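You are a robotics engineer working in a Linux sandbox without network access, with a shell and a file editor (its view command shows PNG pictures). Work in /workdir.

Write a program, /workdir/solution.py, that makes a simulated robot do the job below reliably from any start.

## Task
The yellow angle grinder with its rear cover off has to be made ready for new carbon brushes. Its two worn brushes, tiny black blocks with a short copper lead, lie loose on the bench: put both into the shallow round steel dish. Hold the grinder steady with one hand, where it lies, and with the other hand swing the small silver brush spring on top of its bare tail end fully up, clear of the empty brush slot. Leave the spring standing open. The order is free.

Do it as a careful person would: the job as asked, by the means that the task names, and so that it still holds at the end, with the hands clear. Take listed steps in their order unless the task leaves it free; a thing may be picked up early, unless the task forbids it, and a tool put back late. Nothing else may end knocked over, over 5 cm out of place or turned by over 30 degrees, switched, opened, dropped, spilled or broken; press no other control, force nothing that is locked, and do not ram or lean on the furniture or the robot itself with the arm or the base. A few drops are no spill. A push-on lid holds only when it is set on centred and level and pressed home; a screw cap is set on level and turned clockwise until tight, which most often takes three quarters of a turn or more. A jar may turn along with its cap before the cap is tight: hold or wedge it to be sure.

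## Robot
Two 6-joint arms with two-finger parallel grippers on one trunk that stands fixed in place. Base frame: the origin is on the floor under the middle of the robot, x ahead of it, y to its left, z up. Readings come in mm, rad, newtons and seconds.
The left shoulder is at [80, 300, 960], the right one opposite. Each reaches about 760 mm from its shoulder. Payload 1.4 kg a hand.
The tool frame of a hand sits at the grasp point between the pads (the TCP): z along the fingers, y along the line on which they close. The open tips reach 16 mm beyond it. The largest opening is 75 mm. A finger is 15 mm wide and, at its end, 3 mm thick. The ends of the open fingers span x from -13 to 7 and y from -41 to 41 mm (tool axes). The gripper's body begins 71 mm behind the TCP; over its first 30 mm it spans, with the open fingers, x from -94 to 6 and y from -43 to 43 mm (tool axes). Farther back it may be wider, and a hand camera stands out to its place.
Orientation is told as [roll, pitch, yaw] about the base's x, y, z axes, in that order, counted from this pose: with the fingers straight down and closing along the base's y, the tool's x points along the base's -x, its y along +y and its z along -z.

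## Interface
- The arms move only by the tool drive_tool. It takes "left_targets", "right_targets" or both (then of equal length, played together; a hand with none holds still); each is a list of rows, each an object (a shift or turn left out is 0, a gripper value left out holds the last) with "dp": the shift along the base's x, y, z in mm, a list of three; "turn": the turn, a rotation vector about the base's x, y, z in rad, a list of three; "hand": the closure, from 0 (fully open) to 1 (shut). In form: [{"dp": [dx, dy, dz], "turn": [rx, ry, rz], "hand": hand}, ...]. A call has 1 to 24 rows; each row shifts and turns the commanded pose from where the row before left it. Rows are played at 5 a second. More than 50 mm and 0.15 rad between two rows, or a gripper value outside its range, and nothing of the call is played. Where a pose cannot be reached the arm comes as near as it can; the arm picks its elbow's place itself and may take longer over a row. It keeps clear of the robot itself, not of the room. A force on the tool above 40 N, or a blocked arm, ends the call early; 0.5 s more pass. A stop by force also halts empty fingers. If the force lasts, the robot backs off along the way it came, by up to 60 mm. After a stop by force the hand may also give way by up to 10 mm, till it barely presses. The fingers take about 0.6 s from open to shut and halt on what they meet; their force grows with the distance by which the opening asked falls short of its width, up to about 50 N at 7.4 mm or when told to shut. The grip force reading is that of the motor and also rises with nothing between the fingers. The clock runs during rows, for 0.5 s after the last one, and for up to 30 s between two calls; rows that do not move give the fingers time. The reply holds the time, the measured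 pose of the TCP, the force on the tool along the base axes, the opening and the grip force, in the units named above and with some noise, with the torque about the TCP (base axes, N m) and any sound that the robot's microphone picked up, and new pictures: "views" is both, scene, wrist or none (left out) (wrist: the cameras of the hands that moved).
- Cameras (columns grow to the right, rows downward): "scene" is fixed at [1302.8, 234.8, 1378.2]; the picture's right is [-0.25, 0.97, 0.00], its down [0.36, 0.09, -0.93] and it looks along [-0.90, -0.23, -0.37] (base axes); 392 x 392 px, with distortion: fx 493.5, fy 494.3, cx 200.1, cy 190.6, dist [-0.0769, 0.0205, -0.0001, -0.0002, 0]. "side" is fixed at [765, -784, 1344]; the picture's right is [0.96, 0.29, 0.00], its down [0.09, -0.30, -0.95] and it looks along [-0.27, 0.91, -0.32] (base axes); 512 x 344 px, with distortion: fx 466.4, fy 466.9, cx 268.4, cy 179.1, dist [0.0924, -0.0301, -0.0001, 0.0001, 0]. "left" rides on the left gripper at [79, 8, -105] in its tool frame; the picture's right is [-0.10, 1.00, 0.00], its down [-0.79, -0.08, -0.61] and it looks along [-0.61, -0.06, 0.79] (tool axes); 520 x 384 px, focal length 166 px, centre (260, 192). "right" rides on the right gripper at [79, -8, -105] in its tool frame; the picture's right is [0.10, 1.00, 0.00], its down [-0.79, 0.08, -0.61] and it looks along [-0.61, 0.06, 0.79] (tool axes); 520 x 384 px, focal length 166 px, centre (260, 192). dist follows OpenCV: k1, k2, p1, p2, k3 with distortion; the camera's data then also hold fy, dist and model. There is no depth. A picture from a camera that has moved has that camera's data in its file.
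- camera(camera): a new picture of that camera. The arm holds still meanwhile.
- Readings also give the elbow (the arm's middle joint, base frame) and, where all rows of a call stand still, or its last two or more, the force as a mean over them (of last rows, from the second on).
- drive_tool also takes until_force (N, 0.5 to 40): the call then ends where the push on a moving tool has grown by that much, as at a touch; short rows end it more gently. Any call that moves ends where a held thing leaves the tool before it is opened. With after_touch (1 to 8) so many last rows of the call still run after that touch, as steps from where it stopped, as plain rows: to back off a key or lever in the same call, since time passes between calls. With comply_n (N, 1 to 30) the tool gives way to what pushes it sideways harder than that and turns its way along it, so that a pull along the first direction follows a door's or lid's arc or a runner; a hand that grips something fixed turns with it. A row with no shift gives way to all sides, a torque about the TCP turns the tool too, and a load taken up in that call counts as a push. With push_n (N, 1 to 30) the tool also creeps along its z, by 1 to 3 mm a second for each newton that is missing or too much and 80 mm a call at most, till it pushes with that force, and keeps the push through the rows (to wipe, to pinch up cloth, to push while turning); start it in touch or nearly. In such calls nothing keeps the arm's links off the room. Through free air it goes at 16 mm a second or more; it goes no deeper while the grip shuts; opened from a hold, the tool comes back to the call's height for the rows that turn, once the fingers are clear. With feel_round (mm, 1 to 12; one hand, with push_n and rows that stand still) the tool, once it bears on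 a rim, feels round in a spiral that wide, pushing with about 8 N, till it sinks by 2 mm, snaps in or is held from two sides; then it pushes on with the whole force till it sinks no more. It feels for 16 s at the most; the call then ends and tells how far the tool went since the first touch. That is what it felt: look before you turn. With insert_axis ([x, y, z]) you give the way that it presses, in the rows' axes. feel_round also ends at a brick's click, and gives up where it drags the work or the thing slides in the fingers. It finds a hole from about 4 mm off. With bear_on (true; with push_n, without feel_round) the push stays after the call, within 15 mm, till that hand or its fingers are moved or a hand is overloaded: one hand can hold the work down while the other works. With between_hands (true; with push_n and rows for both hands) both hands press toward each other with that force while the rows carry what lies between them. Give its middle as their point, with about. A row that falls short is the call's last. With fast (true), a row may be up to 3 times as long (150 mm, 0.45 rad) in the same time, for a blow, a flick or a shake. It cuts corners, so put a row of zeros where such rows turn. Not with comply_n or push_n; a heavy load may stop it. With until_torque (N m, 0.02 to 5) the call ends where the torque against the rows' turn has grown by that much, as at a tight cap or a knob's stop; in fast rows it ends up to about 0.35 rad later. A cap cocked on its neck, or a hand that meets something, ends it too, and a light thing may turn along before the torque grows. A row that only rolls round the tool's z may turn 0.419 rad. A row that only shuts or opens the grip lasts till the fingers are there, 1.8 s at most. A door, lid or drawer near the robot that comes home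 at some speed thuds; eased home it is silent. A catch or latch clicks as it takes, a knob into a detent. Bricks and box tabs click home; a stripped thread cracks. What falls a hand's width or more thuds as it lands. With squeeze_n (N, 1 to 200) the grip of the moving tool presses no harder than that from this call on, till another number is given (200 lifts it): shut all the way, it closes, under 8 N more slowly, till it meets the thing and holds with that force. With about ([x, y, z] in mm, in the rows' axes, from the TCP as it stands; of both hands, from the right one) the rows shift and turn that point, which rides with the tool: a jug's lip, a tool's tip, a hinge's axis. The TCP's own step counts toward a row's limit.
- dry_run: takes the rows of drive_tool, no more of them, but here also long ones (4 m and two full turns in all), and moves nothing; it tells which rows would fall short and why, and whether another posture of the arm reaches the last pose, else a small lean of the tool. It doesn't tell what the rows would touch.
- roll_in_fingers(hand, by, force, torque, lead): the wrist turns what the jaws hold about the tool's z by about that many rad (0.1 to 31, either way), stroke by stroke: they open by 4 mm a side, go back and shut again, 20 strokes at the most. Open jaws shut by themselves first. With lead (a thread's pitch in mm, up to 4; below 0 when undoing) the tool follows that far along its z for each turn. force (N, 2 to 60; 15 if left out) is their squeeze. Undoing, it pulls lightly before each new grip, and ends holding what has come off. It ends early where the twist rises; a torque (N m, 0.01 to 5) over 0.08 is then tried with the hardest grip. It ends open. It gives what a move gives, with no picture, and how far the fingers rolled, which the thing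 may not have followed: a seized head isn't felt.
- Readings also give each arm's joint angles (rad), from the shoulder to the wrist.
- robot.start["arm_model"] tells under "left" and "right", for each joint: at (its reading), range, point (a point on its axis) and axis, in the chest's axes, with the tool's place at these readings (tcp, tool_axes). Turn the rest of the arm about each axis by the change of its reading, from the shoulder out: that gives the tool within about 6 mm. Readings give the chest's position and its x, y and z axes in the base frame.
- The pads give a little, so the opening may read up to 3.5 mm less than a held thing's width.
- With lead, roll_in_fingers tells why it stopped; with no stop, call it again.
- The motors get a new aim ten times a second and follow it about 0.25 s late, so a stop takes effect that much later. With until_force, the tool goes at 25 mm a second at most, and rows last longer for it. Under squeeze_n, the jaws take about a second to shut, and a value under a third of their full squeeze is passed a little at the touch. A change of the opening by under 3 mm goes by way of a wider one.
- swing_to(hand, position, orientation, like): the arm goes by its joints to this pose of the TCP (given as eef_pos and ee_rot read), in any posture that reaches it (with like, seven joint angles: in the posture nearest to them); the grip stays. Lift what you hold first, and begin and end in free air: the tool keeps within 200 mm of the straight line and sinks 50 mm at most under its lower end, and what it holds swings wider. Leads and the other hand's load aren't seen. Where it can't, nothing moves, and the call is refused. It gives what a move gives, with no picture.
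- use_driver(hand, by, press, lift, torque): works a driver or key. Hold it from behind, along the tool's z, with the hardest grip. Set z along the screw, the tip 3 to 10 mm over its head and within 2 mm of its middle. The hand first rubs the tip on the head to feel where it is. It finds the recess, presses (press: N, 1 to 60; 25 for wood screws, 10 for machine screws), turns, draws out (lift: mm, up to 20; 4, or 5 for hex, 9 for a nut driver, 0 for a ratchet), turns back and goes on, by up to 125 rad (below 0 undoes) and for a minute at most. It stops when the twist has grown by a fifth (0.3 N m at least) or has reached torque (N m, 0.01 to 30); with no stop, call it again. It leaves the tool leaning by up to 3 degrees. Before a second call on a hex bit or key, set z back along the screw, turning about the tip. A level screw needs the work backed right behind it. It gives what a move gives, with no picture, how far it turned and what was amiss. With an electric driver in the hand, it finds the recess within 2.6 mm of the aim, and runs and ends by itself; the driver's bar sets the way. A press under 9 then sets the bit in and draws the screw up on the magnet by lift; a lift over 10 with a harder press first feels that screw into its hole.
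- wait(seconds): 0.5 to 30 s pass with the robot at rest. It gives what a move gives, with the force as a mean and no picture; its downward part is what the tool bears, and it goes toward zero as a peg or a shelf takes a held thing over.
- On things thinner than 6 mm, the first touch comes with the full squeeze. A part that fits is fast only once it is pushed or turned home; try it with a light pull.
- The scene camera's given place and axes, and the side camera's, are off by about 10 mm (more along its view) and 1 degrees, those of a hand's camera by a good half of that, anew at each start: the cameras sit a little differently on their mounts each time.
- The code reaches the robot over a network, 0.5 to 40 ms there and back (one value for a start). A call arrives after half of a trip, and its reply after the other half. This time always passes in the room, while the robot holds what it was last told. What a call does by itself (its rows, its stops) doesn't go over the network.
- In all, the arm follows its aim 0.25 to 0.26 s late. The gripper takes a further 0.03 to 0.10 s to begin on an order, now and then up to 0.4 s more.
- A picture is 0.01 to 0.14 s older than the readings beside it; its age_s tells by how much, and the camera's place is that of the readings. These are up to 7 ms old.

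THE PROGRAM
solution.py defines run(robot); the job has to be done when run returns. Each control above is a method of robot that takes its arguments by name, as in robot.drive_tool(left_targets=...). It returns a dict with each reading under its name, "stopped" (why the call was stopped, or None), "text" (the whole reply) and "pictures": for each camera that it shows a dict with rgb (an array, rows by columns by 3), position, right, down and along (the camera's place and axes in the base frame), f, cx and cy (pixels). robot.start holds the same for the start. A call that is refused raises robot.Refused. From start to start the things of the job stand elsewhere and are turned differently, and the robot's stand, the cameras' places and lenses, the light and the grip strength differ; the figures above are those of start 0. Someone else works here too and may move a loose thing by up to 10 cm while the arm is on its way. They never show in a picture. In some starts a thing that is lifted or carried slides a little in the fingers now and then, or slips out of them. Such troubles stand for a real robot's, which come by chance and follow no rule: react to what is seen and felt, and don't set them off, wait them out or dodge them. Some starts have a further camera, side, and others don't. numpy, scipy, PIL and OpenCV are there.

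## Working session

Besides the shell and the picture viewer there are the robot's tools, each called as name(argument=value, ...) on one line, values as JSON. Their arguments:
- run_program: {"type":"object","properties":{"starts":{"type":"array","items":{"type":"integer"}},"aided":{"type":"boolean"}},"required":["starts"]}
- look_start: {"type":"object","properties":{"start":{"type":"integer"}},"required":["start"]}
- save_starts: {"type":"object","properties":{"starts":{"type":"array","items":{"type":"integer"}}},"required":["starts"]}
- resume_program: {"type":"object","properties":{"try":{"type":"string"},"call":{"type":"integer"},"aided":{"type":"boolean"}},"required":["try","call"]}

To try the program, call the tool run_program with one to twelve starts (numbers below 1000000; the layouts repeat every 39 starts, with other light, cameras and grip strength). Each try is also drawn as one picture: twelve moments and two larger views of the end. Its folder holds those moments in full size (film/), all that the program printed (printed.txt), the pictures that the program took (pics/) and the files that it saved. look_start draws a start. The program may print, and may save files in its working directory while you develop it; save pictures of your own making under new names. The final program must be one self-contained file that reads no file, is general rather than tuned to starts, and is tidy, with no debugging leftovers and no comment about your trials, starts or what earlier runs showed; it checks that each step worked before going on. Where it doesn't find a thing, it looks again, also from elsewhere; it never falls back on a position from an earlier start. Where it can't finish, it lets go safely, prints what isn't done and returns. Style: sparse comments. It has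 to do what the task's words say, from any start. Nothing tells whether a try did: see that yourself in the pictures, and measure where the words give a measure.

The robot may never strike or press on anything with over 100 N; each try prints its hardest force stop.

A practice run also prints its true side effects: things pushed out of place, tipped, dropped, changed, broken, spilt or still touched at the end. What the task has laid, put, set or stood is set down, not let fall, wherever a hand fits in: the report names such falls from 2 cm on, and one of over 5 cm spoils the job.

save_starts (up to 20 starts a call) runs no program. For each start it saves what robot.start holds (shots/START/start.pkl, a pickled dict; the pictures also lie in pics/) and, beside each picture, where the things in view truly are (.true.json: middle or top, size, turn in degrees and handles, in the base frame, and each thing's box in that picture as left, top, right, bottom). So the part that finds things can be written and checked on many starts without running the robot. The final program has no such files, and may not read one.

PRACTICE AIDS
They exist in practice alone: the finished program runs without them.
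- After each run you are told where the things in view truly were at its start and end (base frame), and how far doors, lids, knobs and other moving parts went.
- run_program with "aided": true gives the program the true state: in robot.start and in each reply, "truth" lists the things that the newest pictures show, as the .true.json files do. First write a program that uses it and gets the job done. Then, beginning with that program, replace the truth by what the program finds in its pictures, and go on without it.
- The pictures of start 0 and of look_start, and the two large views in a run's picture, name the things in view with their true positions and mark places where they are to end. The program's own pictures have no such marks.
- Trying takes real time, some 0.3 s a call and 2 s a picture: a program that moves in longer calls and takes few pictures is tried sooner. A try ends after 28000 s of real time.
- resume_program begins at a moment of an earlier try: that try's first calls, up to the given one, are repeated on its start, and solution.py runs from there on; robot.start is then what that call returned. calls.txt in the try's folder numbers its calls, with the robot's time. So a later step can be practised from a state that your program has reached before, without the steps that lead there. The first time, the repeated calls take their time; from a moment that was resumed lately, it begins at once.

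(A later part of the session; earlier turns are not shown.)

```bash
cd /workdir; cat src/f_brush.py
```

```text
# --------------------------------------------------------------- the brushes

def evolve(rng, cost, plans, steps):
    """The cheapest plan that is bred from these over some generations, and its cost."""
    for k in range(9):
        costs = cost(plans)
        best = plans[np.argsort(costs)[:max(80 - 10 * k, 10)]]
        children = best[np.arange(1200) % len(best)] + rng.normal(size=(1200, len(steps))) * steps * 0.75 ** k
        plans = np.vstack([best, children])
    return best[:1], costs.min()


def hover_point(target, rotation):
    return target - 45 * rotation[..., 2] + 4 * UP


def pinch_risk(brush, position, rotation, opening):
    """Roughly the chance that a pinch fails, for many tool poses and openings."""
    def in_tool(points):
        x, y, z = np.moveaxis((points - position[:, None]) @ rotation, -1, 0)
        slanted = np.interp(z, [-20, 0, 13, TIP_END], [33, 13, 7, TIP_HALF_WIDTH])
        return np.min([TIP_END - z, 6.7 - x, 0.9 * (x + slanted)], 0), np.abs(y), z

    half, tilt = opening[:, None] / 2, np.abs(rotation[:, 2, 1:2])
    # The terminal or the block has to lie well between the pads; a tilted hand gets at nothing that is low.
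    depth, aside, _ = in_tool(brush.grips)
    low = np.interp(brush.grips[:, 2] - brush.floor, [2.5, 9], [1.6, 0.05])
    risk = (0.11 * np.logaddexp(0, 2 - depth) + 0.003 * aside ** 2 + low * tilt ** 2).min(1)

    depth, aside, z = in_tool(brush.points)
    struck = (np.min([aside - half, half + 4 - aside, depth], 0) / 4 + 0.75).clip(0, 1)
    risk += 0.035 * (struck ** 2 * (TIP_END + 1 - z).clip(0, 6)).max(1)
    # A finger that closes onto a far end of the brush first tips it over.
    risk += 0.001 * ((depth / 5 + 1).clip(0, 1) * (aside - 5).clip(0) ** 2).max(1)

    depth, aside, _ = in_tool(brush.others[::2])
    risk += 0.25 * np.log1p(((np.minimum(depth, half + 4 - aside) / 2 + 0.75).clip(0, 1).sum(1) / 15) ** 2)

    corners = np.abs(rotation[:, 2, 0]) * TIP_HALF_WIDTH + tilt[:, 0] * (opening / 2 + FINGERTIP_THICKNESS)
    lowest = position[:, 2] + rotation[:, 2, 2] * (TIP_END - 0.5) - corners - brush.floor
    return risk + 0.02 * np.logaddexp(0, -lowest) ** 3


def plan_pinch(rig, arm, brush):
    """The cost of the best pinch; where its pinch point goes, the tool's axes, and the opening to approach with."""
    def unpack(plans):
        return plans[:, :3], attitude(*plans[:, 3:6].T), plans[:, 6].clip(*PINCH_OPENINGS)

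    def cost(plans):
        target, rotation, opening = unpack(plans)
        position = target - rotation @ PINCH_POINT
        hover = hover_point(position, rotation)
        strain = np.maximum(*(rig.strain(arm, p, rotation, PINCH_OPENINGS[1], 18, 16) for p in (position, hover)))
        hidden = ~rig.room.in_sight(brush.terminal, hover + rotation @ arm.lens()[0])
        return pinch_risk(brush, position, rotation, opening) + 0.1 * strain + 0.3 * hidden

    count, rng = 100000, rig.rng
    plans = np.c_[brush.grips[rng.integers(0, 2, count)] + rng.normal(0, 2, (count, 3)),
                  rig.angles(arm, brush.terminal, count), rng.uniform(*PINCH_OPENINGS, count)]
    target, rotation, _ = unpack(plans)
    position = target - rotation @ PINCH_POINT
    spheres = hand_spheres(arm, 0)[FINGER_SPHERES:]
    gap = (position[:, 2:] + rotation[:, 2] @ spheres[:, :3].T - spheres[:, 3]).min(1) - brush.floor
    leeway = np.minimum(arm.inverse(position, rotation)[1], gap / 200).clip(max=0.05)
    best, least = evolve(rng, cost, plans[np.argsort(-leeway, kind="stable")[:6000]], [1.5, 1.5, 1.5, 0.12, 0.08, 0.15, 2.5])
    target, rotation, opening = (part[0] for part in unpack(best))
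    position = target - rotation @ PINCH_POINT  #dbg
    print("pinch cost %.2f lean %.2f tilt %.2f open %.0f bend %.2f" % (least, best[0, 4], rotation[2, 1], opening, arm.inverse(position, rotation)[0][2]),  #dbg
          "gap %.1f" % np.minimum(*rig.clearances(arm, position, rotation, 15))[FINGER_SPHERES:].min(), (brush.terminal - target) @ rotation, "others", len(brush.others))  #dbg
    return least, (target, rotation, opening)


def plan_drag(rig, arm, brush, opening):
    """The cost of the best drag; the lower fingertip in the tool, where it comes to rest, the tool's axes and the stroke."""
    middle = np.r_[(brush.grips[1] + brush.points.mean(0))[:2] / 2, brush.floor]
    outline, corners = brush.points - middle, grid([-94, 6], [-43, 43], [-68])

    def unpack(plans):
        rotation, beyond = attitude(*plans[:, :3].T), plans[:, 3:]
        outward, slope = unit(rotation[:, :, 2] * [1, 1, 0]), np.tan((FINGER_LEVEL - plans[:, 1:2]).clip(0, 1))
        height = (outline[:, 2] - slope * (beyond - outward @ outline.T).clip(0)).max(1).clip(1)
        tip = np.sign(rotation[:, 2, 1:2]) * [0, -opening / 2 - FINGERTIP_THICKNESS, 0] + TIP_END * UP
        return tip, middle + beyond * outward + np.outer(height, UP), rotation, -DRAG_STROKE * outward

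    def cost(plans):
        tip, rest, rotation, stroke = unpack(plans)
        position = rest - np.einsum("nij,nj->ni", rotation, tip)
        strain = np.maximum(*(rig.strain(arm, p, rotation, opening, 18, 16) for p in (position, position + stroke)))
        way = middle + 8 * UP + stroke[:, None] * np.c_[[0.4, 0.6, 0.8, 1]]
        crowded = (1 - rig.room.gaps(way).min(1) / 25).clip(0)
        along, aside = (axis @ (brush.clutter - middle).T / DRAG_STROKE for axis in (stroke, np.cross(stroke, UP)))
        swept = ((np.abs(aside) < 13) & (np.abs(along + plans[:, 3:] - DRAG_STROKE / 2 - 5) < DRAG_STROKE / 2 + 12)).sum(1)
        grounded = (1 - (position[:, 2] + (rotation[:, 2] @ corners.T).min(1) - brush.floor) / 14).clip(0)
        return (strain + 1.5 * crowded ** 2 + 0.1 * swept + 4 * grounded ** 2 + 4 * (plans[:, 3] / 17 - 1) ** 2
                + 3 * rotation[:, 2, 0] ** 2 + 2 * (plans[:, 1] - 0.75) ** 2)

    plans = np.c_[rig.angles(arm, middle, 8000), rig.rng.uniform(8, 17, 8000)]
    best, least = evolve(rig.rng, cost, plans, [0.12, 0.08, 0.15, 2])
    tip, rest, rotation, stroke = (part[0] for part in unpack(best))  #dbg
    position = rest - rotation @ tip  #dbg
    print("drag cost %.2f open %.0f reach %.0f" % (least, opening, arm.reach(middle)), (best[0] - [arm.azimuth(middle), 0, 0, 0]).round(2).tolist(), "bend %.2f" % arm.inverse(position, rotation)[0][2],  #dbg
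          "gap %.1f height %.1f" % (np.minimum(*rig.clearances(arm, position, rotation, opening))[FINGER_SPHERES:].min(), rest[2] - brush.floor))  #dbg
    return least, [opening] + [part[0] for part in unpack(best)]


def drag_brush(rig, arm, brush, deeper, opening, tip, rest, rotation, stroke):
    """Lay a finger lightly over the far side of a brush and draw it nearer."""
    over = (brush.points[:, 2].max() - rest[2] + 6) * UP - rotation @ tip
    if not rig.travel(arm, arm.inverse(rest + over + 24 * UP + 0.6 * stroke, rotation)[0], opening=opening):
        return
    rig.glide(arm, rest + over + 6 * UP + 0.5 * stroke, rotation, step=3)
    shift, clarity = brush.sight(rig.look(arm))
    print("sight", shift, "%.2f" % clarity, end=" ")  #dbg
    rest = rest + shift * (clarity > 0.7)
    rig.glide(arm, rest + over, rotation, step=3, onward=True)
    print("over", arm.locate(tip) - rest, end=" ")  #dbg
    SNAP(rig, arm)  #dbg
    if rotation[2, 2] < -0.4:
        rig.settle(arm, rest + 2 * UP, tip, 2.5)

    # Pressed on hard or by the whole arm, the fingertip would topple the brush outward.
    bow = arm.signs[3] * np.eye(6)[3] / 240
    for _ in range(5):
        high = arm.locate(tip)[2] - rest[2] + deeper
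        if high < 0.3 or not rig.sweep(arm, arm.aim + (0.6 * high + 0.7) * bow, step=3):
            break
    print("on", arm.locate(tip) - rest, _, end=" ")  #dbg
    SNAP(rig, arm)  #dbg
    shares = np.linspace(0, 1, 15)
    path = np.array([arm.inverse(rest + share * stroke - rotation @ tip, rotation)[0] for share in shares])
    rig.sweep(arm, *(arm.aim + path - path[0] + np.outer(shares * DRAG_SINK, bow))[1:], step=5)
    print("dragged", arm.locate(tip) - rest, arm.force, np.degrees(arm.aim - arm.q))  #dbg
    SNAP(rig, arm)  #dbg
    rig.sweep(arm, arm.raised(arm.q, 0.06), step=10)


def pick_brush(rig, arm, brush, planned, rotation, opening):
    """Pinch the brush and lift it; return the pose of the pinch, or None if nothing is held."""
    back, offset = -rotation[:, 2], rotation @ PINCH_POINT
    hover = hover_point(planned, rotation)
    # A stretched arm jitters when it is corrected, so it advances in strokes that never turn back.
    stretched = back[2] < 0.54

    def advance(point, tolerance, onward=stretched):
        if not rig.glide(arm, point - offset, rotation, step=3, onward=onward):
            return np.inf
        return rig.settle(arm, point, PINCH_POINT, tolerance)

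    def grasp(point):
        for rise in (0, 2, 3.5):
            if advance(point + rise * UP, 2 if stretched else 1.2) > 2.7:
                break
            print((arm.locate(PINCH_POINT) - point) @ rotation, end=" ")  #dbg
            for squeeze in (5, 15):
                rig.drive(arm, [], opening=0, rest=6, squeeze_n=squeeze)
            print("shut", arm.opening, end=" ")  #dbg
            too_much = brush.leaning and arm.opening > TERMINAL_WIDTH and rise < 3
            if holds_brush(arm) and not too_much:
                return True
            rig.drive(arm, [], opening=opening, rest=4)
            if not too_much:
                break
        return False

    if not rig.travel(arm, arm.inverse(hover - offset, rotation)[0], opening=opening):
        return None
    shift, clarity = brush.sight(rig.look(arm))
    print("sight", shift, "%.2f" % clarity, end=" ")  #dbg
    target, held = planned + shift * (clarity > 0.7), False
    if advance(target + 28 * back, 5, False) < 8:
        if clarity < 0.7:
            shift, clarity = brush.sight(rig.look(arm))
            print(shift, "%.2f" % clarity, end=" ")  #dbg
            target = planned + shift
        if clarity > 0.7 and advance(target + 12 * back, 4 if stretched else 1.5) < 5:
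            shift, clarity = brush.sight(rig.look(arm))
            print(shift, "%.2f" % clarity, (arm.locate(PINCH_POINT) - target - 12 * back) @ rotation, end=" ")  #dbg
            if clarity > 0.7 and np.linalg.norm(planned + shift - target) < 4.5:
                target += 0.7 * (planned + shift - target)
            held = grasp(target)
    rig.glide(arm, target + 20 * back + 22 * UP - offset, rotation, step=5)
    print("lifted", arm.opening)  #dbg
    return (target, rotation) if held and holds_brush(arm) else None


def holds_brush(arm):
    return arm.gripping and 1.2 < arm.opening < RELEASE_OPENING + 3


def plan_release(rig, arm, taken):
    """A place just over the dish's floor, apart from the taken ones, and tool axes that reach it."""
    room, count = rig.room, 60000
    radius, bearing, extra = rig.rng.uniform([0, 0, -25], [40, 2 * np.pi, 25], (count, 3)).T
    target = np.r_[room.dish[:2], room.bench] + radius[:, None] * heading(bearing) + np.outer(RELEASE_HEIGHT + extra.clip(0), UP)
    rotation = attitude(*rig.angles(arm, room.dish, count).T)
    cost = rig.strain(arm, target - rotation @ PINCH_POINT, rotation, RELEASE_OPENING, 0, 10)
    cost += 0.2 * (radius / 36) ** 2 + (extra.clip(0) / 12) ** 2 + 0.03 * np.linalg.norm(rotation - arm.pose()[1], axis=(1, 2)) ** 2
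    for offset in taken:
        cost += (1 - np.linalg.norm((target - room.dish - offset)[:, :2], axis=1) / 35).clip(0) ** 2 * 3
    if cost.min() > BARRED:
        raise Failure("the dish is out of reach")
    k = cost.argmin()
    position = target - rotation @ PINCH_POINT  #dbg
    print("release cost %.2f lean %.2f tilt %.2f bend %.2f" % (cost[k], np.arccos(-rotation[k, 2, 2]), rotation[k, 2, 1], arm.inverse(position[k], rotation[k])[0][2]),  #dbg
          "gap %.1f" % rig.clearances(arm, position[k], rotation[k], RELEASE_OPENING)[0].min(), target[k] - room.dish+[0,0,room.dish[2]-room.bench])  #dbg
    return target[k], rotation[k]


def track_dish(room, views, doubt, reach=130):
    """Follow the dish if it shows farther from its place than these pictures can err; return whether it shows."""
    dish, fit = find_dish(views, Area(room.dish - reach, room.dish + reach, 2), room.bench)
    print("dish", dish - room.dish if fit > 0.3 else "", "%.2f" % fit, end=" ")  #dbg
    if fit > 0.3 and np.hypot(*(dish - room.dish)[:2]) > doubt:
        room.dish = dish
    return fit > 0.3


def inspect_dish(rig, arm):
    room = rig.room
    for distances, extent, reach in (((120, 300), 60, 130), ((200, 380), 120, 200), ((200, 380), 120, 400)):
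        views = rig.inspect(arm, np.r_[room.dish[:2], room.bench + DISH_FLOOR], 3, distances, extent, steepness=0.8)
        if len(views) > 1 and track_dish(room, views, 3, reach):
            return views
    raise Failure("the dish is not to be seen")


def set_down(rig, arm, target, rotation):
    """Lower the pinched brush from above onto the target and let go of it."""
    position = target - rotation @ PINCH_POINT
    above = arm.raised(arm.inverse(position, rotation)[0], 0.1)
    rig.glide(arm, position + 8 * UP, rotation)
    rig.glide(arm, position, rotation, step=4)
    rig.settle(arm, target, PINCH_POINT, 2.5)
    print("down", arm.locate(PINCH_POINT) - target, arm.opening)  #dbg
    rig.drive(arm, [], opening=max(RELEASE_OPENING, arm.opening + 5), rest=4)
    rig.glide(arm, position + 15 * UP, rotation, step=5, opening=RELEASE_OPENING + 9)
    rig.sweep(arm, above, step=10)


def carry_to_dish(rig, arm, taken):
    """Set the pinched brush down in the dish, unless it is lost on the way."""
    room = rig.room
    for doubt in (8, 12, 16, 20):
        dish = room.dish
        target, rotation = plan_release(rig, arm, taken)
        arrived = rig.travel(arm, arm.raised(arm.inverse(target - rotation @ PINCH_POINT, rotation)[0], 0.1))
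        if not holds_brush(arm):
            return
        if arrived and track_dish(room, [rig.look(arm)], doubt) and room.dish is dish:
            set_down(rig, arm, target, rotation)
            taken.append(target - dish)
            return
        inspect_dish(rig, arm)
    raise Failure("the hand does not get over the dish")


class Search:
    """Leads to brushes on the bench: spots to look at closely, and regions to look over for such spots."""

    def __init__(self, rig):
        self.rig, self.leads, self.refuted, self.looks = rig, [], [], 0
        (x0, y0), (x1, y1) = WORKSPACE
        for arm, corners in ((rig.right, ((x0, y0), (x1, 100))), (rig.left, ((x0, -100), (x1, y1)))):
            self.add_spots([view for view in rig.survey.views if view.arm is arm], Area(*corners, 1.25))
        for place in grid(np.arange(x0 + 120, x1 - 100, 170), np.arange(y0 + 120, y1, 170), [rig.room.bench]):
            if rig.room.on_bench(place):
                self.leads.append((0.2 - np.linalg.norm(place - rig.room.dish) / 8000, place, True))

    def add_spots(self, views, area):
        room = self.rig.room
        for score, terminal in find_brushes(views, area, room.bench, 10):
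            score *= 1 if room.on_bench(terminal) else 0.4
            score *= 1 if room.gaps(np.r_[terminal[:2], room.bench + 12][None])[0] > 4 else 0.6
            score *= 0.5 ** sum(np.linalg.norm(terminal - places, axis=1).min() < 15 for places in self.refuted)
            known = [k for k, (_, place, wide) in enumerate(self.leads) if not wide and np.linalg.norm(terminal - place) < 15]
            if known:
                score = max(score, self.leads.pop(known[0])[0])
            if score > 0.15 and np.hypot(*(terminal - room.dish)[:2]) > DISH_RADIUS - 10:
                self.leads.append((score, terminal, False))

    def follow(self, place, wide):
        """Look here before anywhere else."""
        self.leads.append((1, np.r_[place[:2], self.rig.room.bench], wide))

    def next_brush(self):
        """The arm to use, and the brush."""
        rig, room = self.rig, self.rig.room
        while self.leads and self.looks < 55:
            self.looks += 1
            self.leads.sort(key=lambda lead: lead[0])
            promise, place, wide = self.leads.pop()
            arm = rig.take_arm(lambda a: max(a.reach(place), a.reach(room.dish) - 45))
            views = rig.inspect(arm, place, *((4, (150, 320), 100, 0.8) if wide else (3, (80, 260), 30)))
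            print("\nlead %.2f" % promise, place.round(), wide, arm.name, len(views), end=" ")  #dbg
            if len(views) < 2:
                continue
            track_dish(room, views, 18)
            if wide:
                self.add_spots(views, Area(place - 170, place + 170, 1))
                continue
            brush = Brush(views, place, room.bench)
            aside = np.hypot(*(brush.terminal - place)[:2]) > 18
            if brush.doubtful or aside and (promise == 1 or brush.likeness > 0.08):
                views += rig.inspect(arm, brush.terminal, 2, (80, 260), 30)
                brush = Brush(views, brush.terminal if aside else place, room.bench)
            print("close %.2f" % brush.likeness, brush.terminal - place, "wu"[brush.form[1][2] > 3], np.degrees(brush.pose[3:]).round())  #dbg
            KEEP(views, place, brush.likeness, brush.terminal)  #dbg
            if brush.likeness > 0.22:
                if np.hypot(*(brush.terminal - place)[:2]) > 12:
                    self.leads.append((promise / 2, place, False))
                return arm, brush
            self.refuted.append((place, brush.terminal))
            if promise == 1 or promise > 0.27 and brush.brass < 0.2:
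                self.leads.append((0.26, place, True))
        raise Failure("no further brush is to be seen")


def stow_brushes(rig):
    search, taken, dragged, carried, stowed = Search(rig), [], [], 0, 0
    for _ in range(26):
        arm, brush = search.next_brush()
        MARK('brush%d' % _)  #dbg
        cost, plan = plan_pinch(rig, arm, brush)
        # Far out, a pinch that misses may push the brush out of reach.
        acceptable = np.interp(arm.reach(brush.terminal), [690, 730], [0.33, 0.1]) + 0.02 * len(dragged)
        if cost > acceptable and len(dragged) < 14:
            drag_cost, drag = min((plan_drag(rig, arm, brush, opening) for opening in DRAG_OPENINGS), key=lambda p: p[0])
            if drag_cost < min(0.3 + 2 * cost, 3):
                misses = sum(np.linalg.norm(brush.terminal - place) < 4 for place in dragged)
                drag_brush(rig, arm, brush, min(misses, 3), *drag)
                dragged.append(brush.terminal)
                search.follow(brush.terminal + 0.4 * drag[-1], False)
                continue
        if cost > 2:
            continue
        pinch = pick_brush(rig, arm, brush, *plan)
        if pinch is None:
            search.follow(brush.terminal, False)
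            continue
        carried += 1
        try:
            carry_to_dish(rig, arm, taken)
        finally:
            if holds_brush(arm) and rig.travel(arm, arm.raised(arm.inverse(pinch[0] - pinch[1] @ PINCH_POINT, pinch[1])[0], 0.1)):
                set_down(rig, arm, *pinch)
        last = arm.locate(PINCH_POINT)
        for _ in range(2):
            count = count_terminals(inspect_dish(rig, arm), rig.room.dish, rig.room.bench)
            if count > stowed:
                break
        else:
            for share in (0.8, 0.2):
                search.follow(pinch[0] + share * (last - pinch[0]), True)
        stowed = min(count, carried)
        if stowed >= 2:
            return
    raise Failure("a brush cannot be picked up")
```

```bash
cd /workdir; cat src/c_find.py; cat dev/build.py
```

```text
# ------------------------------------------------------------ finding things

def climb(score, best, steps, rounds=8, tries=150):
    """Maximise a score, which takes many guesses at once, by ever smaller random steps."""
    rng = np.random.default_rng(0)
    for k in range(rounds):
        guesses = np.vstack([best, best + rng.normal(size=(tries, len(best))) * steps * 0.65 ** k])
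        scores = score(guesses)
        best = guesses[scores.argmax()]
    return best, scores.max()


def peaks(image, area, spacing, count):
    """The cells of the highest local maxima."""
    cells = np.argwhere(image == ndimage.maximum_filter(image, int(spacing / area.step) | 1))
    return [tuple(c) for c in cells[np.argsort(-image[tuple(cells.T)])[:count]]]


def blend(views, image, area, height, prior=0.1, treat=lambda plane: plane):
    """The mean of the views' images on a level plane; near and steep views count most."""
    total, weights = 0, prior
    for view in views:
        plane, seen = view.on_plane(image(view), area, height)
        drop = max(view.position[2] - height, 1)
        distance = np.hypot(area.distance(view.position), drop)
        weight = cv2.erode(seen.astype(np.uint8), np.ones((5, 5))) * drop / distance * (200 / distance) ** 2
        total, weights = total + treat(plane) * weight, weights + weight
    return total / weights


def find_dish(views, area, bench):
    """The middle of the dish's rim, and the share of the rim that shows as an edge."""
    def edges(plane):
        across, along = np.gradient(area.blur(plane, 1.5), area.step)
        slope = across + 1j * along
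        return slope ** 2 / (area.blur(np.abs(slope) ** 2, 3) + 1e-4)

    reach = (DISH_RADIUS + 6) // area.step * area.step
    offset = Area([-reach] * 2, [reach] * 2, area.step).xy @ [1, 1j]
    ring = np.exp(-(np.abs(offset) - DISH_RADIUS) ** 2 / 8)
    ring = ring * np.exp(-2j * np.angle(offset)) / ring.sum()
    best = (None, 0)
    for height in bench + DISH_HEIGHT + np.arange(-4, 5, 2):
        score = signal.fftconvolve(blend(views, lambda v: v.light, area, height, treat=edges), ring, "same").real
        if score.max() > best[1]:
            best = np.r_[area.xy.reshape(-1, 2)[score.argmax()], height], score.max()
    return best


def grinder_axes(yaw):
    return Rotation.from_euler("ZX", np.stack([yaw, np.full_like(yaw, GRINDER_TILT)], -1)).as_matrix()


def on_grinder(pose, points):
    """Points of the grinder's own frame in the room, for one or many poses (x, y, z, yaw)."""
    return np.asarray(points) @ np.swapaxes(grinder_axes(pose[..., 3]), -1, -2) + pose[..., None, :3]


def body_score(views, poses, gap):
    """How well the yellow in the pictures ends at the outline that the grinder's body would have."""
    y, inner, outer = BODY_SECTIONS.T
    middles = on_grinder(poses, np.outer(np.r_[y, BODY_END], [0, 1, 0]) + GRINDER_AXIS)
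    axis, total, weights = grinder_axes(poses[:, 3])[:, None, :, 1], 0, 1.0
    for view in views:
        side = np.cross(axis, view.position - middles)
        distance, side = np.linalg.norm(side, axis=-1, keepdims=True), unit(side)
        facing, pairs = np.cross(side, axis), []
        for radius, end in ((inner - gap, -gap), (outer + gap, gap)):
            cosine = np.minimum(radius[:, None] / distance[:, :-1], 1)
            near = middles[:, :-1] + radius[:, None] * cosine * facing[:, :-1]
            wide = radius[:, None] * np.sqrt(1 - cosine ** 2) * side[:, :-1]
            flange = middles[:, -1:] + end * axis + 35 * facing[:, -1:] + np.c_[[-15, -5, 5, 15]] * side[:, -1:]
            pairs.append(np.hstack([near + wide, near - wide, flange]))
        yellow, seen = view.sample(np.array(pairs), view.yellow)
        weight = seen.all(0) * (200 / np.linalg.norm(pairs[0] - view.position, axis=-1)) ** 2
        total, weights = total + weight * (yellow[0] - yellow[1]), weights + weight
    return (total / weights).mean(1)


def find_grinder(views, area, bench):
    """The pose of the grinder by its yellow body, and how well it fits."""
    yellow = area.blur(blend(views, lambda v: v.yellow, area, bench + 55), 15)
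    fits = []
    for cell in peaks(yellow, area, 80, 4):
        along, yaw = grid([20, 50, 80, 110], np.arange(-np.pi, np.pi, 0.2)).T
        guesses = np.c_[np.r_[area.xy[cell], bench + POST_HEIGHT] - along[:, None] * heading(yaw + np.pi / 2), yaw]
        for guess in guesses[np.argsort(-body_score(views, guesses, 14))[:4]]:
            fits.append(climb(lambda poses: body_score(views, poses, 10), guess, [12, 12, 0, 0.12], 4, 60))
    pose = max(fits, key=lambda fit: fit[1])[0]
    return climb(lambda poses: body_score(views, poses, 2.5), pose, [4, 4, 2, 0.04])


def tail_score(views, poses, patches):
    """How well the red in the pictures correlates with that of patches on the tail."""
    points = [grid(np.arange(x0, x1, 1.2), np.arange(y0, y1, 1.2), [z], [red]) for x0, x1, y0, y1, z, red in patches]
    points, expected = np.hsplit(np.vstack(points), [3])
    total = 0
    for view in views:
        red, seen = view.sample(on_grinder(poses, points), np.sqrt(view.rgb[..., 0], dtype=np.float32))
        count = seen.sum(1, keepdims=True) + 1e-6
        a, b = (seen * (v - (v * seen).sum(1, keepdims=True) / count) for v in (red, expected.T))
        total = total + (a * b).sum(1) / np.sqrt((a * a).sum(1) * (b * b).sum(1) + 1e-6) * seen.mean(1)
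    return total / len(views)


def fit_tail(views, pose, doubt=5.0):
    """The grinder's pose from close pictures of its brush holder, and how well the holder fits."""
    pose = climb(lambda poses: tail_score(views, poses, TAIL_PATCHES), pose, [doubt, doubt, 2, 0], 5, 400)[0]
    return climb(lambda poses: tail_score(views, poses, HOLDER_PATCHES), pose, [0.8, 0.8, 0.8, 0], 6)


def spring_angle(views, pose):
    """How far the spring stands open, by the silver line of its arm, and how clearly that line shows."""
    angles = np.radians(np.arange(-6.0, 87))
    out, across = heading(SPRING_SHUT + angles)[:, None], heading(SPRING_SHUT + angles + np.pi / 2)[:, None]
    line, total = out * np.c_[np.arange(4.5, SPRING_LENGTH, 0.7)] + SPRING_LEVEL * UP, 0
    for view in views:
        own = climb(lambda poses: tail_score([view], poses, HOLDER_PATCHES), pose, [0.7, 0.7, 0, 0], 5, 60)[0]
        (middle, *beside), seen = view.sample(on_grinder(own, np.array([line + k * across for k in (0, -1.6, 1.6)])),
                                              np.log(view.rgb[..., 2] + np.float32(25)))
        total = total + (seen.all(0) * (middle - np.max(beside, 0))).mean(1)
    return angles[total.argmax()], total.max() / len(views)


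def spots(image, area, size, reach, rank):
    """How far the image stands out from a ring round each cell, of which the highest rank - 1 places may be taken."""
    image = area.blur(image, size)
    shifts = np.round(reach * heading(np.arange(12) * np.pi / 6)[:, :2] / area.step)
    ring = np.sort([ndimage.shift(image, shift, order=0, mode="nearest") for shift in shifts], 0)
    return image - ring[-rank].clip(0)


def find_brushes(views, area, bench, count=8):
    """Places where a brass terminal shows beside a carbon block, as (score, terminal), the best first."""
    heights = bench + np.arange(2, 17, 1.5)
    brass = np.array([spots(blend(views, lambda v: v.contrast["brass"], area, h, 0.2), area, 1, 8, 1) for h in heights])
    carbon = spots(blend(views, lambda v: v.contrast["carbon"], area, bench + 2.5, 0.2), area, 1.5, 11, 2)
    alone = (1.1 - 1.5 * area.blur(blend(views, lambda v: v.yellow, area, bench + 10), 12)).clip(0.2, 1)
    found = []
    for cell in peaks(brass.max(0), area, 18, 8 * count):
        column, block = brass[(...,) + cell], carbon[area.distance(area.xy[cell]) < 14].max()
        score = np.sqrt(max(column.max(), 0) * max(block, 0)) * alone[cell]
        found.append((score, np.r_[area.xy[cell], heights[column.argmax()]]))
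    return sorted(found, key=lambda f: -f[0])[:count]


def placed(poses, points):
    """Points of a thing in the room, for one or many poses (x, y, z, yaw, pitch, roll)."""
    return points @ np.swapaxes(Rotation.from_euler("ZYX", poses[..., 3:]).as_matrix(), -1, -2) + poses[..., None, :3]


def brush_score(views, poses, form):
    """How well the pictures show a brush of this form at the poses."""
    def shown(points, image):
        values, seen = map(np.array, zip(*(view.sample(placed(poses, points), image(view)) for view in views)))
        return np.where(seen, values, np.nan)

    middle, half_size, lead = map(np.array, form)
    block = np.nan_to_num(np.fmin.reduce(shown(box(middle, half_size - 0.5, 1.7), lambda v: v.foreign)) - 0.75).mean(1)
    terminal = shown(box(0, TERMINAL_HALF_SIZE - 0.4, 1.3), lambda v: v.contrast["brass"] + 0.5 * v.foreign)
    copper = shown(polyline(lead), lambda v: v.contrast["copper"])
    return (block * (0.6 + half_size.prod() / 70) + np.nan_to_num(terminal).mean((0, 2))
            + 2.5 * np.nan_to_num(copper).mean((0, 2)))


def carve(views, points):
    """How surely each point is solid: in no picture does the bench show behind it."""
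    foreign, seen = map(np.array, zip(*(view.sample(points, view.foreign) for view in views)))
    return np.where(seen, foreign, 1).min(0) * (seen.sum(0) >= 2)


class Brush:
    """A brush as fitted to close pictures, how much the thing is like one, and the solid points of things near it."""

    def __init__(self, views, place, bench):
        self.brass, terminal = find_brushes(views, Area(place - 30, place + 30, 0.5), bench, 3)[0]
        points = box(np.r_[terminal[:2], bench + 10], [25, 25, 8.75], 1.25)
        solid = carve(views, points)
        near = (solid > 0.6) & (np.linalg.norm(points - terminal, axis=1) < 3.5)
        self._fit(views, points[near].mean(0) if near.sum() > 8 else terminal, bench)
        distance, raised = cKDTree(self.points).query(points)[0], points[:, 2] > self.floor + 2.5
        self.others = points[(solid > 0.95) & (distance > 3.5) & raised]

        # Other things have brass tabs too, but on a bulky body and with no copper lead.
        shell = raised & (np.abs(distance - 5) < 1.5) & (np.linalg.norm(points - self.grips[1], axis=1) < 12)
        bulk = (solid[shell] > 0.6).sum() / max(shell.sum(), 1)
        lead = points[np.abs(np.linalg.norm(points - self.terminal, axis=1) - 4.7) < 2.3]
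        copper = np.sort([view.shows(lead, "copper") for view in views], 0)[-2].max()
        golden = np.median([view.shows(box(self.terminal, [1.2] * 3, 1.2), "gold").mean() for view in views])
        block = carve(views, box(self.grips[1], [1.5] * 3, 1.5)).mean()
        signs = golden / 0.2, block / 0.7, copper / 0.08, (min(3 * copper - 0.06, 0.56) - bulk) / 0.12
        self.likeness = self.brass * np.clip(min(signs), 0, 1) ** 2
        self.doubtful = self.brass > 0.16 and golden > 0.15 and bulk < 0.4 and self.likeness < 0.34
        print("[%.2f bulk %.2f copper %.2f block %.2f] gold %.2f" % (self.brass, bulk, copper, block, golden), end=" ")  #dbg

        # Where a brush leans on something, only its terminal can be told from that thing.
        self.leaning = bulk > 0.1
        if self.leaning:
            self.grips, self.points = self.grips[[0, 0]], box(self.terminal, TERMINAL_HALF_SIZE, 2)
            self.others = points[(solid > 0.95) & (np.linalg.norm(points - self.terminal, axis=1) > 4.5) & raised]

        wide = grid(np.arange(-70, 71, 2.5), np.arange(-70, 71, 2.5), [5]) + [*self.terminal[:2], self.floor]
        self.clutter = wide[(carve(views, wide) > 0.7) & (cKDTree(self.points[:, :2]).query(wide[:, :2])[0] > 5)]

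    def _fit(self, views, terminal, bench):
        angles = np.arange(24) * np.pi / 12
        rests = np.vstack([grid(angles, angles, [0]), grid(angles, [0], [-np.pi / 2, np.pi / 2])])
        fits = []
        for form in BRUSH_FORMS:
            middle, half_size, lead = form
            outline = np.vstack([box(0, TERMINAL_HALF_SIZE, 4), box(middle, half_size, 3),
                                 polyline(lead) + [0, 0.8, 0], polyline(lead) - [0, 0.8, 0]])
            poses = np.c_[np.tile(terminal, (len(rests), 1)), rests]
            afloat = np.abs(placed(poses, outline)[..., 2].min(1) - bench)
            poses = poses[afloat <= max(7, afloat.min())]
            for pose in poses[np.argsort(0.17 * (poses[:, 4] != 0) - brush_score(views, poses, form))[:3]]:
                pose, fit = climb(lambda p: brush_score(views, p, form), pose, [0.7, 0.7, 0.7, 0.1, 0, 0], 5, 60)
                fits.append((fit - 0.17 * (pose[4] != 0), pose, form, outline))
        _, self.pose, self.form, outline = max(fits, key=lambda fit: fit[0])
        self.terminal, self.points = self.pose[:3], placed(self.pose, outline)
        self.grips = placed(self.pose, np.array([[0, 0, 0], self.form[0]]))
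        self.floor = (2 * self.points[:, 2].min() + bench) / 3

    def sight(self, view):
        """How far from its place the brush shows, across the line of sight, and how clearly."""
        along = unit(self.terminal - view.position)
        side = unit(np.cross(along, view.rotation[:, 1]))
        across = np.c_[[side, np.cross(along, side)], np.zeros((2, 3))]

        def score(shifts):
            return brush_score([view], self.pose + shifts @ across, self.form)

        shifts = grid(np.arange(-6, 6.1), np.arange(-6, 6.1))
        shift, fit = climb(score, shifts[score(shifts).argmax()], 0.5, 4, 40)
        return shift @ across[:, :3], fit if np.linalg.norm(shift) < 7.5 else 0


def count_terminals(views, dish, bench):
    """The number of brass terminals that show in the dish."""
    points = grid(np.arange(-66.0, 67), np.arange(-66.0, 67), np.arange(1, 20, 1.5))
    points = points[np.hypot(*points.T[:2]) < 66] + [*dish[:2], bench + DISH_FLOOR]
    blurs = [1.1 * view.f / np.linalg.norm(view.position - dish) for view in views]
    brass = np.array([np.multiply(*view.sample(points, cv2.GaussianBlur(view.contrast["gold"], (0, 0), blur)))
                      for view, blur in zip(views, blurs)])
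    for count in range(2):
        score = (brass.mean(0) + np.sort(brass, 0)[-2]) / 2
        print("%.2f" % score.max(), (points[score.argmax()] - dish).round(), end=" ")  #dbg
        if score.max() < 0.18:
            return count
        best = points[score.argmax()]
        for values, view in zip(brass, views):
            values[np.linalg.norm(np.cross(points - best, unit(best - view.position)), axis=1) < 7] = 0
    return 2
import sys,glob,re
src='\n\n'.join(open(f).read().rstrip('\n')+'\n' for f in sorted(glob.glob('/workdir/src/*.py')))
if sys.argv[1]=='final': src=''.join(l for l in src.splitlines(True) if not l.rstrip().endswith('#dbg'))
else: src+=open('/workdir/dev/hooks.py').read()
if len(sys.argv)>2: src+=open(sys.argv[2]).read()
compile(src,'s','exec');open('/workdir/solution.py','w').write(src);print(src.count('\n'),'lines')
```

```bash
cd /workdir; cat src/d_rig.py src/e_map.py src/h_run.py
```

```text
# ------------------------------------------------------------ moving the arms

class Rig:
    """Moves the arms in the calibrated frame and takes their pictures."""

    EASE = np.array([1, 0.2, 1, 1.5, 1, 0]) ** 2
    TRAIL = np.radians([[-0.2, -0.65, -0.45, -0.15, -0.4, -0.3], [0.15, 0.7, 0, 0.45, 0.25, 0.3]])
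    SLACK = np.radians([0.15, 0, 0.05, 0.15, 0.15, 0])

    def __init__(self, robot):
        self.robot = robot
        self.arms = self.right, self.left = Arm(robot.start, "right"), Arm(robot.start, "left")
        self.survey = Survey(self.arms)
        self.reply, self.room = robot.start, None
        self.rng = np.random.default_rng(0)

    def other(self, arm):
        return self.left if arm is self.right else self.right

    def take_arm(self, cost):
        """The arm with the least cost, once the other one is out of its way."""
        arm = min(self.arms, key=cost)
        self.park(self.other(arm))
        return arm

    def park(self, arm):
        for _ in range(3):
            if np.array_equal(arm.aim, arm.home) or self.travel(arm, arm.home):
                return
        raise Failure("the %s arm is blocked" % arm.name)

    def drive(self, arm, aims, opening=None, rest=1, **options):
        """Play a path of motor angles; return whether it ran to its end."""
        poses = [arm.forward(q)[:2] for q in [arm.aim, *aims]]
        rows = [{"dp": (b[0] - a[0]).tolist(), "turn": turn_vector(b[1] @ a[1].T).tolist()}
                for a, b in zip(poses, poses[1:])]
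        rows += [{"dp": [0, 0, 0]} for _ in range(rest)]
        if opening is not None:
            rows[0]["hand"] = float(np.clip(1 - opening / MAX_OPENING, 0, 1))
            arm.gripping = opening == 0
        for k in range(0, len(rows), 24):
            self.reply = self.robot.drive_tool(**{arm.name + "_targets": rows[k:k + 24]}, **options)
            self.right.read(self.reply)
            self.left.read(self.reply)
            if self.reply["stopped"] or "out of reach" in self.reply["text"]:
                arm.aim = arm.q.copy()
                return False
        if len(aims):
            arm.aim = np.array(aims[-1])
        return True

    def sweep(self, arm, *stations, step=35.0, **options):
        """Go through these motor angles along straight lines in joint space, in rows of at most that step."""
        aims = [arm.aim]
        for q in stations:
            for n in range(1, 400):
                leg = np.linspace(aims[-1], q, n + 1)
                poses = [arm.forward(a)[:2] for a in leg]
                if all(np.linalg.norm(b[0] - a[0]) < step and np.linalg.norm(turn_vector(b[1] @ a[1].T)) < 0.13
                       for a, b in zip(poses, poses[1:])):
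                    break
            aims.extend(leg[1:])
        return self.drive(arm, aims[1:], **options)

    def clearances(self, arm, position, rotation, opening, allowance=0):
        """For each tool pose and each sphere of the hand and forearm, its gap to the things and to the bench.

        The fingers may come closer by the allowance to what the relief shows, which may be their own target.
        """
        def spheres(of, at, axes, width):
            hand = hand_spheres(of, width)
            wrist = at + axes @ of.wrist_in_tool
            forearm = wrist[..., None, :] + np.c_[[50, 110]] * unit(of.points[1] + 60 * UP - wrist)[..., None, :]
            centres = at[..., None, :] + hand[:, :3] @ np.swapaxes(axes, -1, -2)
            return np.concatenate([centres, forearm], -2), np.r_[hand[:, 3], 36, 36]

        centres, radii = spheres(arm, position, rotation, opening)
        partner = self.other(arm)
        gaps = self.room.gaps(centres, allowance * np.interp(np.arange(len(radii)), [20, FINGER_SPHERES], [1, 0]))
        for centre, radius in zip(*spheres(partner, *partner.pose(), partner.opening)):
            if radius > 8:
                gaps = np.minimum(gaps, np.linalg.norm(centres - centre, axis=-1) - radius - 5)
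        return gaps - radii, centres[..., 2] - self.room.bench - radii

    def clearance(self, arm, position, rotation, opening=MAX_OPENING):
        return np.minimum(*self.clearances(arm, position, rotation, opening)).min(-1)

    def travel(self, arm, q, opening=None):
        """Go to these motor angles, up and over whatever is in the way."""
        def gap(a, b):
            poses = [arm.pose(x) for x in np.linspace(a, b, 2 + int(np.abs(a - b).max() / 0.04))]
            return self.clearance(arm, *map(np.array, zip(*poses)), max(arm.opening, opening or 0)).min()

        def lowest(a, b):
            for angle in np.arange(0, 0.6, 0.02):
                if gap(arm.raised(a, angle), arm.raised(b, angle)) > TRAVEL_GAP:
                    return arm.raised(a, angle), arm.raised(b, angle)
            raise Failure("there is no free way for the %s arm" % arm.name)

        start, end = lowest(lowest(arm.aim, arm.aim)[0], lowest(q, q)[0])
        return ((np.array_equal(start, arm.aim) or self.sweep(arm, start, step=16, rest=0))
                and self.sweep(arm, end, opening=opening, rest=2 * np.array_equal(end, q))
                and (np.array_equal(end, q) or self.sweep(arm, q, step=12, rest=2)))

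    def glide(self, arm, position, rotation, step=8.0, onward=False, **options):
        """Go to a nearby pose along a straight line, leading each joint by what its friction takes.

        Onward from another glide, the joints that keep their direction keep the lead that they have shown to need.
        """
        start, axes = arm.pose()
        shares = np.linspace(0, 1, 2 + int(np.linalg.norm(position - start) / step))[1:]
        swing = turn_vector(rotation @ axes.T)
        aims, margins = zip(*(arm.inverse(start + s * (position - start), turn(s * swing) @ axes) for s in shares))
        change = aims[-1] - arm.q
        way = np.sign(change) * (np.abs(change) > np.radians(0.2))
        keep = (way == 0) | onward & (way == arm.way)
        lead = np.where(keep, arm.aim - arm.q, np.where(way > 0, self.TRAIL[1], self.TRAIL[0]))
        arm.way = np.where(way == 0, arm.way, way)
        return min(margins) > -0.03 and self.sweep(arm, *(aims + lead), **{"rest": 2, **options})

    def nudge(self, arm, shift, point, **options):
        """Shift a point of the tool a little, sparing the joints that stick most."""
        position, rotation, points, axes = arm.forward(arm.true_angles(arm.q))
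        jacobian = np.cross(axes, position + rotation @ point - points).T
        change = 0.7 * self.EASE * (jacobian.T @ np.linalg.solve(jacobian * self.EASE @ jacobian.T + 300 * np.eye(3), shift))
        way = np.sign(change) * (np.abs(change) > np.radians(0.08))
        slack = np.clip(self.SLACK - way * (arm.aim - arm.q), 0, np.radians(0.3))
        return self.sweep(arm, arm.aim + change + way * slack, step=6, **options)

    def settle(self, arm, target, point, tolerance=1.0):
        """Bring a point of the tool onto a nearby target; return how far off it stays."""
        sizes = [np.inf] * 4
        for _ in range(20):
            error = target - arm.locate(point)
            sizes.append(np.linalg.norm(error))
            stuck = min(sizes[-4:]) > max(4, sizes[-5] - 1)
            if sizes[-1] < tolerance * max(1, len(sizes) / 12) or stuck or not self.nudge(arm, error * min(1, 8 / sizes[-1]), point):
                break
        return np.linalg.norm(target - arm.locate(point))

    def look(self, arm):
        """Take a picture once the arm has come to rest."""
        for _ in range(4):
            before = arm.q
            self.drive(arm, [])
            if np.abs(arm.q - before).max() < 0.006:
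                break
        view = View(arm, self.robot.camera(camera=arm.name)["pictures"][arm.name])
        self.survey.add(view)
        return view

    def angles(self, arm, point, count):
        """A wide choice of the tool's azimuth, lean and roll for work at this point."""
        return self.rng.uniform([-1.1, 0, -2.2], [1.1, 1.5, 2.2], (count, 3)) + [arm.azimuth(point), 0, 0]

    def strain(self, arm, position, rotation, opening, allowance, comfort):
        """A cost that grows near the arm's limits and near obstacles."""
        q, margin = arm.inverse(position, rotation)
        cost, k = BARRED * (2 - 10 * margin), margin > -0.05
        things, bench = self.clearances(arm, position[k], rotation[k], opening, allowance)
        gap = np.minimum(things.min(1), bench[:, FINGER_SPHERES:].min(1))
        beyond = np.maximum(-10 * margin[k], -gap / 20)
        cost[k] = (1.5 * (0.9 - q[k, 2]).clip(0) ** 2 + 0.3 * (1 - margin[k] / 0.1).clip(0)
                   + 2 * (1 - gap / comfort).clip(0) ** 2 + BARRED * (beyond > 0) * (1 + beyond))
        return cost

    def vantage(self, arm, target, directions, distances, extent, steepness, bias):
        """Motor angles for a close, open view of the target from a direction unlike the given ones."""
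        n, rng = 12000, self.rng
        elevation = np.arcsin(rng.uniform(np.sin(steepness), 1, n))[:, None]
        direction = heading(rng.uniform(-np.pi, np.pi, n)) * np.cos(elevation) + UP * np.sin(elevation)
        distance = rng.uniform(*distances, n)
        rotation = attitude(*self.angles(arm, target, n).T)
        place, lens = arm.lens()
        position = target + direction * distance[:, None] - rotation @ place
        q, margin = arm.inverse(position, rotation)
        local = -np.einsum("ni,nij->nj", direction, rotation @ lens)
        depth = np.maximum(local[:, 2], 0.01)
        pixels = local[:, :2] / depth[:, None] * arm.focal + arm.centre
        room_in_picture = ndimage.distance_transform_edt(np.pad(arm.free_mask(arm.opening), 1))
        room_in_picture = ndimage.map_coordinates(room_in_picture, pixels.T[::-1] + 1, order=0)
        good = np.nonzero((margin > 0.04) & (room_in_picture > extent * arm.focal / distance / depth ** 1.5))[0]
        good = good[self.clearance(arm, position[good], rotation[good], arm.opening) > 24]
        good = good[self.room.in_sight(target, target + direction[good])]
        if not len(good):
            return None, None
        novelty = np.min([np.linalg.norm(direction - d, axis=1) for d in directions] + [np.full(n, 0.65)], 0)
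        cost = np.log(distance * depth ** 0.5) - 2.5 * novelty + 0.08 * np.abs(q - arm.q).max(1) - direction @ bias
        best = good[cost[good].argmin()]
        return arm.inverse(position[best], rotation[best])[0], direction[best]

    def inspect(self, arm, target, count, distances, extent, steepness=0.6, bias=(0, 0, 0)):
        """Take pictures of the target from several sides."""
        views, directions = [], []
        for _ in range(count):
            q, direction = self.vantage(arm, target, directions, distances, extent, steepness, bias)
            if q is not None and self.travel(arm, q):
                views.append(self.look(arm))
                directions.append(direction)
        self.survey.solve()
        return views
# ----------------------------------------------------------- mapping the room

def raise_hands(rig):
    """Bring both hands up from in front of the bench."""
    for arm in rig.arms:
        x, y, z = arm.position
        for place, lean in (([x, y, 980], 0.1), ([x, y, 1030], 0.3), ([x + 30, y, 1120], 0.8)):
            if place[2] > z and not rig.sweep(arm, arm.inverse(np.array(place), attitude(0, lean))[0], rest=0):
                raise Failure("the %s arm is blocked" % arm.name)


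def look_round(rig, further):
    for arm, side in ((rig.left, -1), (rig.right, 1)):
        for bearing, reach, height, swing, lean, roll in LOOKS:
            place = np.r_[arm.points[0][:2], height] + reach * heading(side * (bearing + further))
            q, margin = arm.inverse(place, attitude(side * (bearing + further + swing), lean, side * roll))
            if margin > 0 and rig.sweep(arm, q, rest=2):
                rig.look(arm)
                arm.home = q


def measure_bench(survey):
    """Calibrate the arms and return the height of the bench."""
    corners = (350, -450), (850, 450)
    survey.solve(12, 10)
    for arm in survey.arms:
        survey.sight_fingers(arm)
    survey.solve(2)
    height = fit_bench(survey.views, Area(*corners, 3), np.arange(840.0, 1000, 4))[0]
    height, slope = fit_bench(survey.views, Area(*corners, 2), height + np.arange(-14, 15, 2))
    survey.level(slope)
    survey.solve()
    return fit_bench(survey.views, Area(*corners, 2), height + np.arange(-14, 15, 2))[0]


def map_room(rig):
    raise_hands(rig)
    views = rig.survey.views
    for further in (0, -0.25, 0.15):
        look_round(rig, further)
        try:
            bench = measure_bench(rig.survey)
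        except Failure:
            continue
        dish, dish_fit = find_dish(views, Area(*WORKSPACE, 2), bench)
        grinder, grinder_fit = find_grinder(views, Area(*WORKSPACE, 5), bench)
        print("map", bench, dish, dish_fit, grinder, grinder_fit)  #dbg
        if dish_fit > 0.35 and grinder_fit > 0.3:
            rig.room = Room(views, bench, dish, grinder)
            return
    raise Failure("the dish and the grinder are not both to be seen")
# ------------------------------------------------------------------- the job

def withdraw(rig):
    for arm in rig.arms:
        rig.park(arm)


def run(robot):
    rig = Rig(robot)
    MARK("start", rig)  #dbg
    for step, undone in ((map_room, "the brushes and the spring are untouched"),
                         (stow_brushes, "the brushes are not both in the dish"),
                         (open_spring, "the spring does not stand fully open"),
                         (withdraw, "the hands are not both back at rest")):
        try:
            step(rig)
        except (Failure, robot.Refused) as reason:
            print("Not done: %s (%s)." % (undone, reason))
            if rig.room is None:
                return
        MARK(step.__name__)  #dbg
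```

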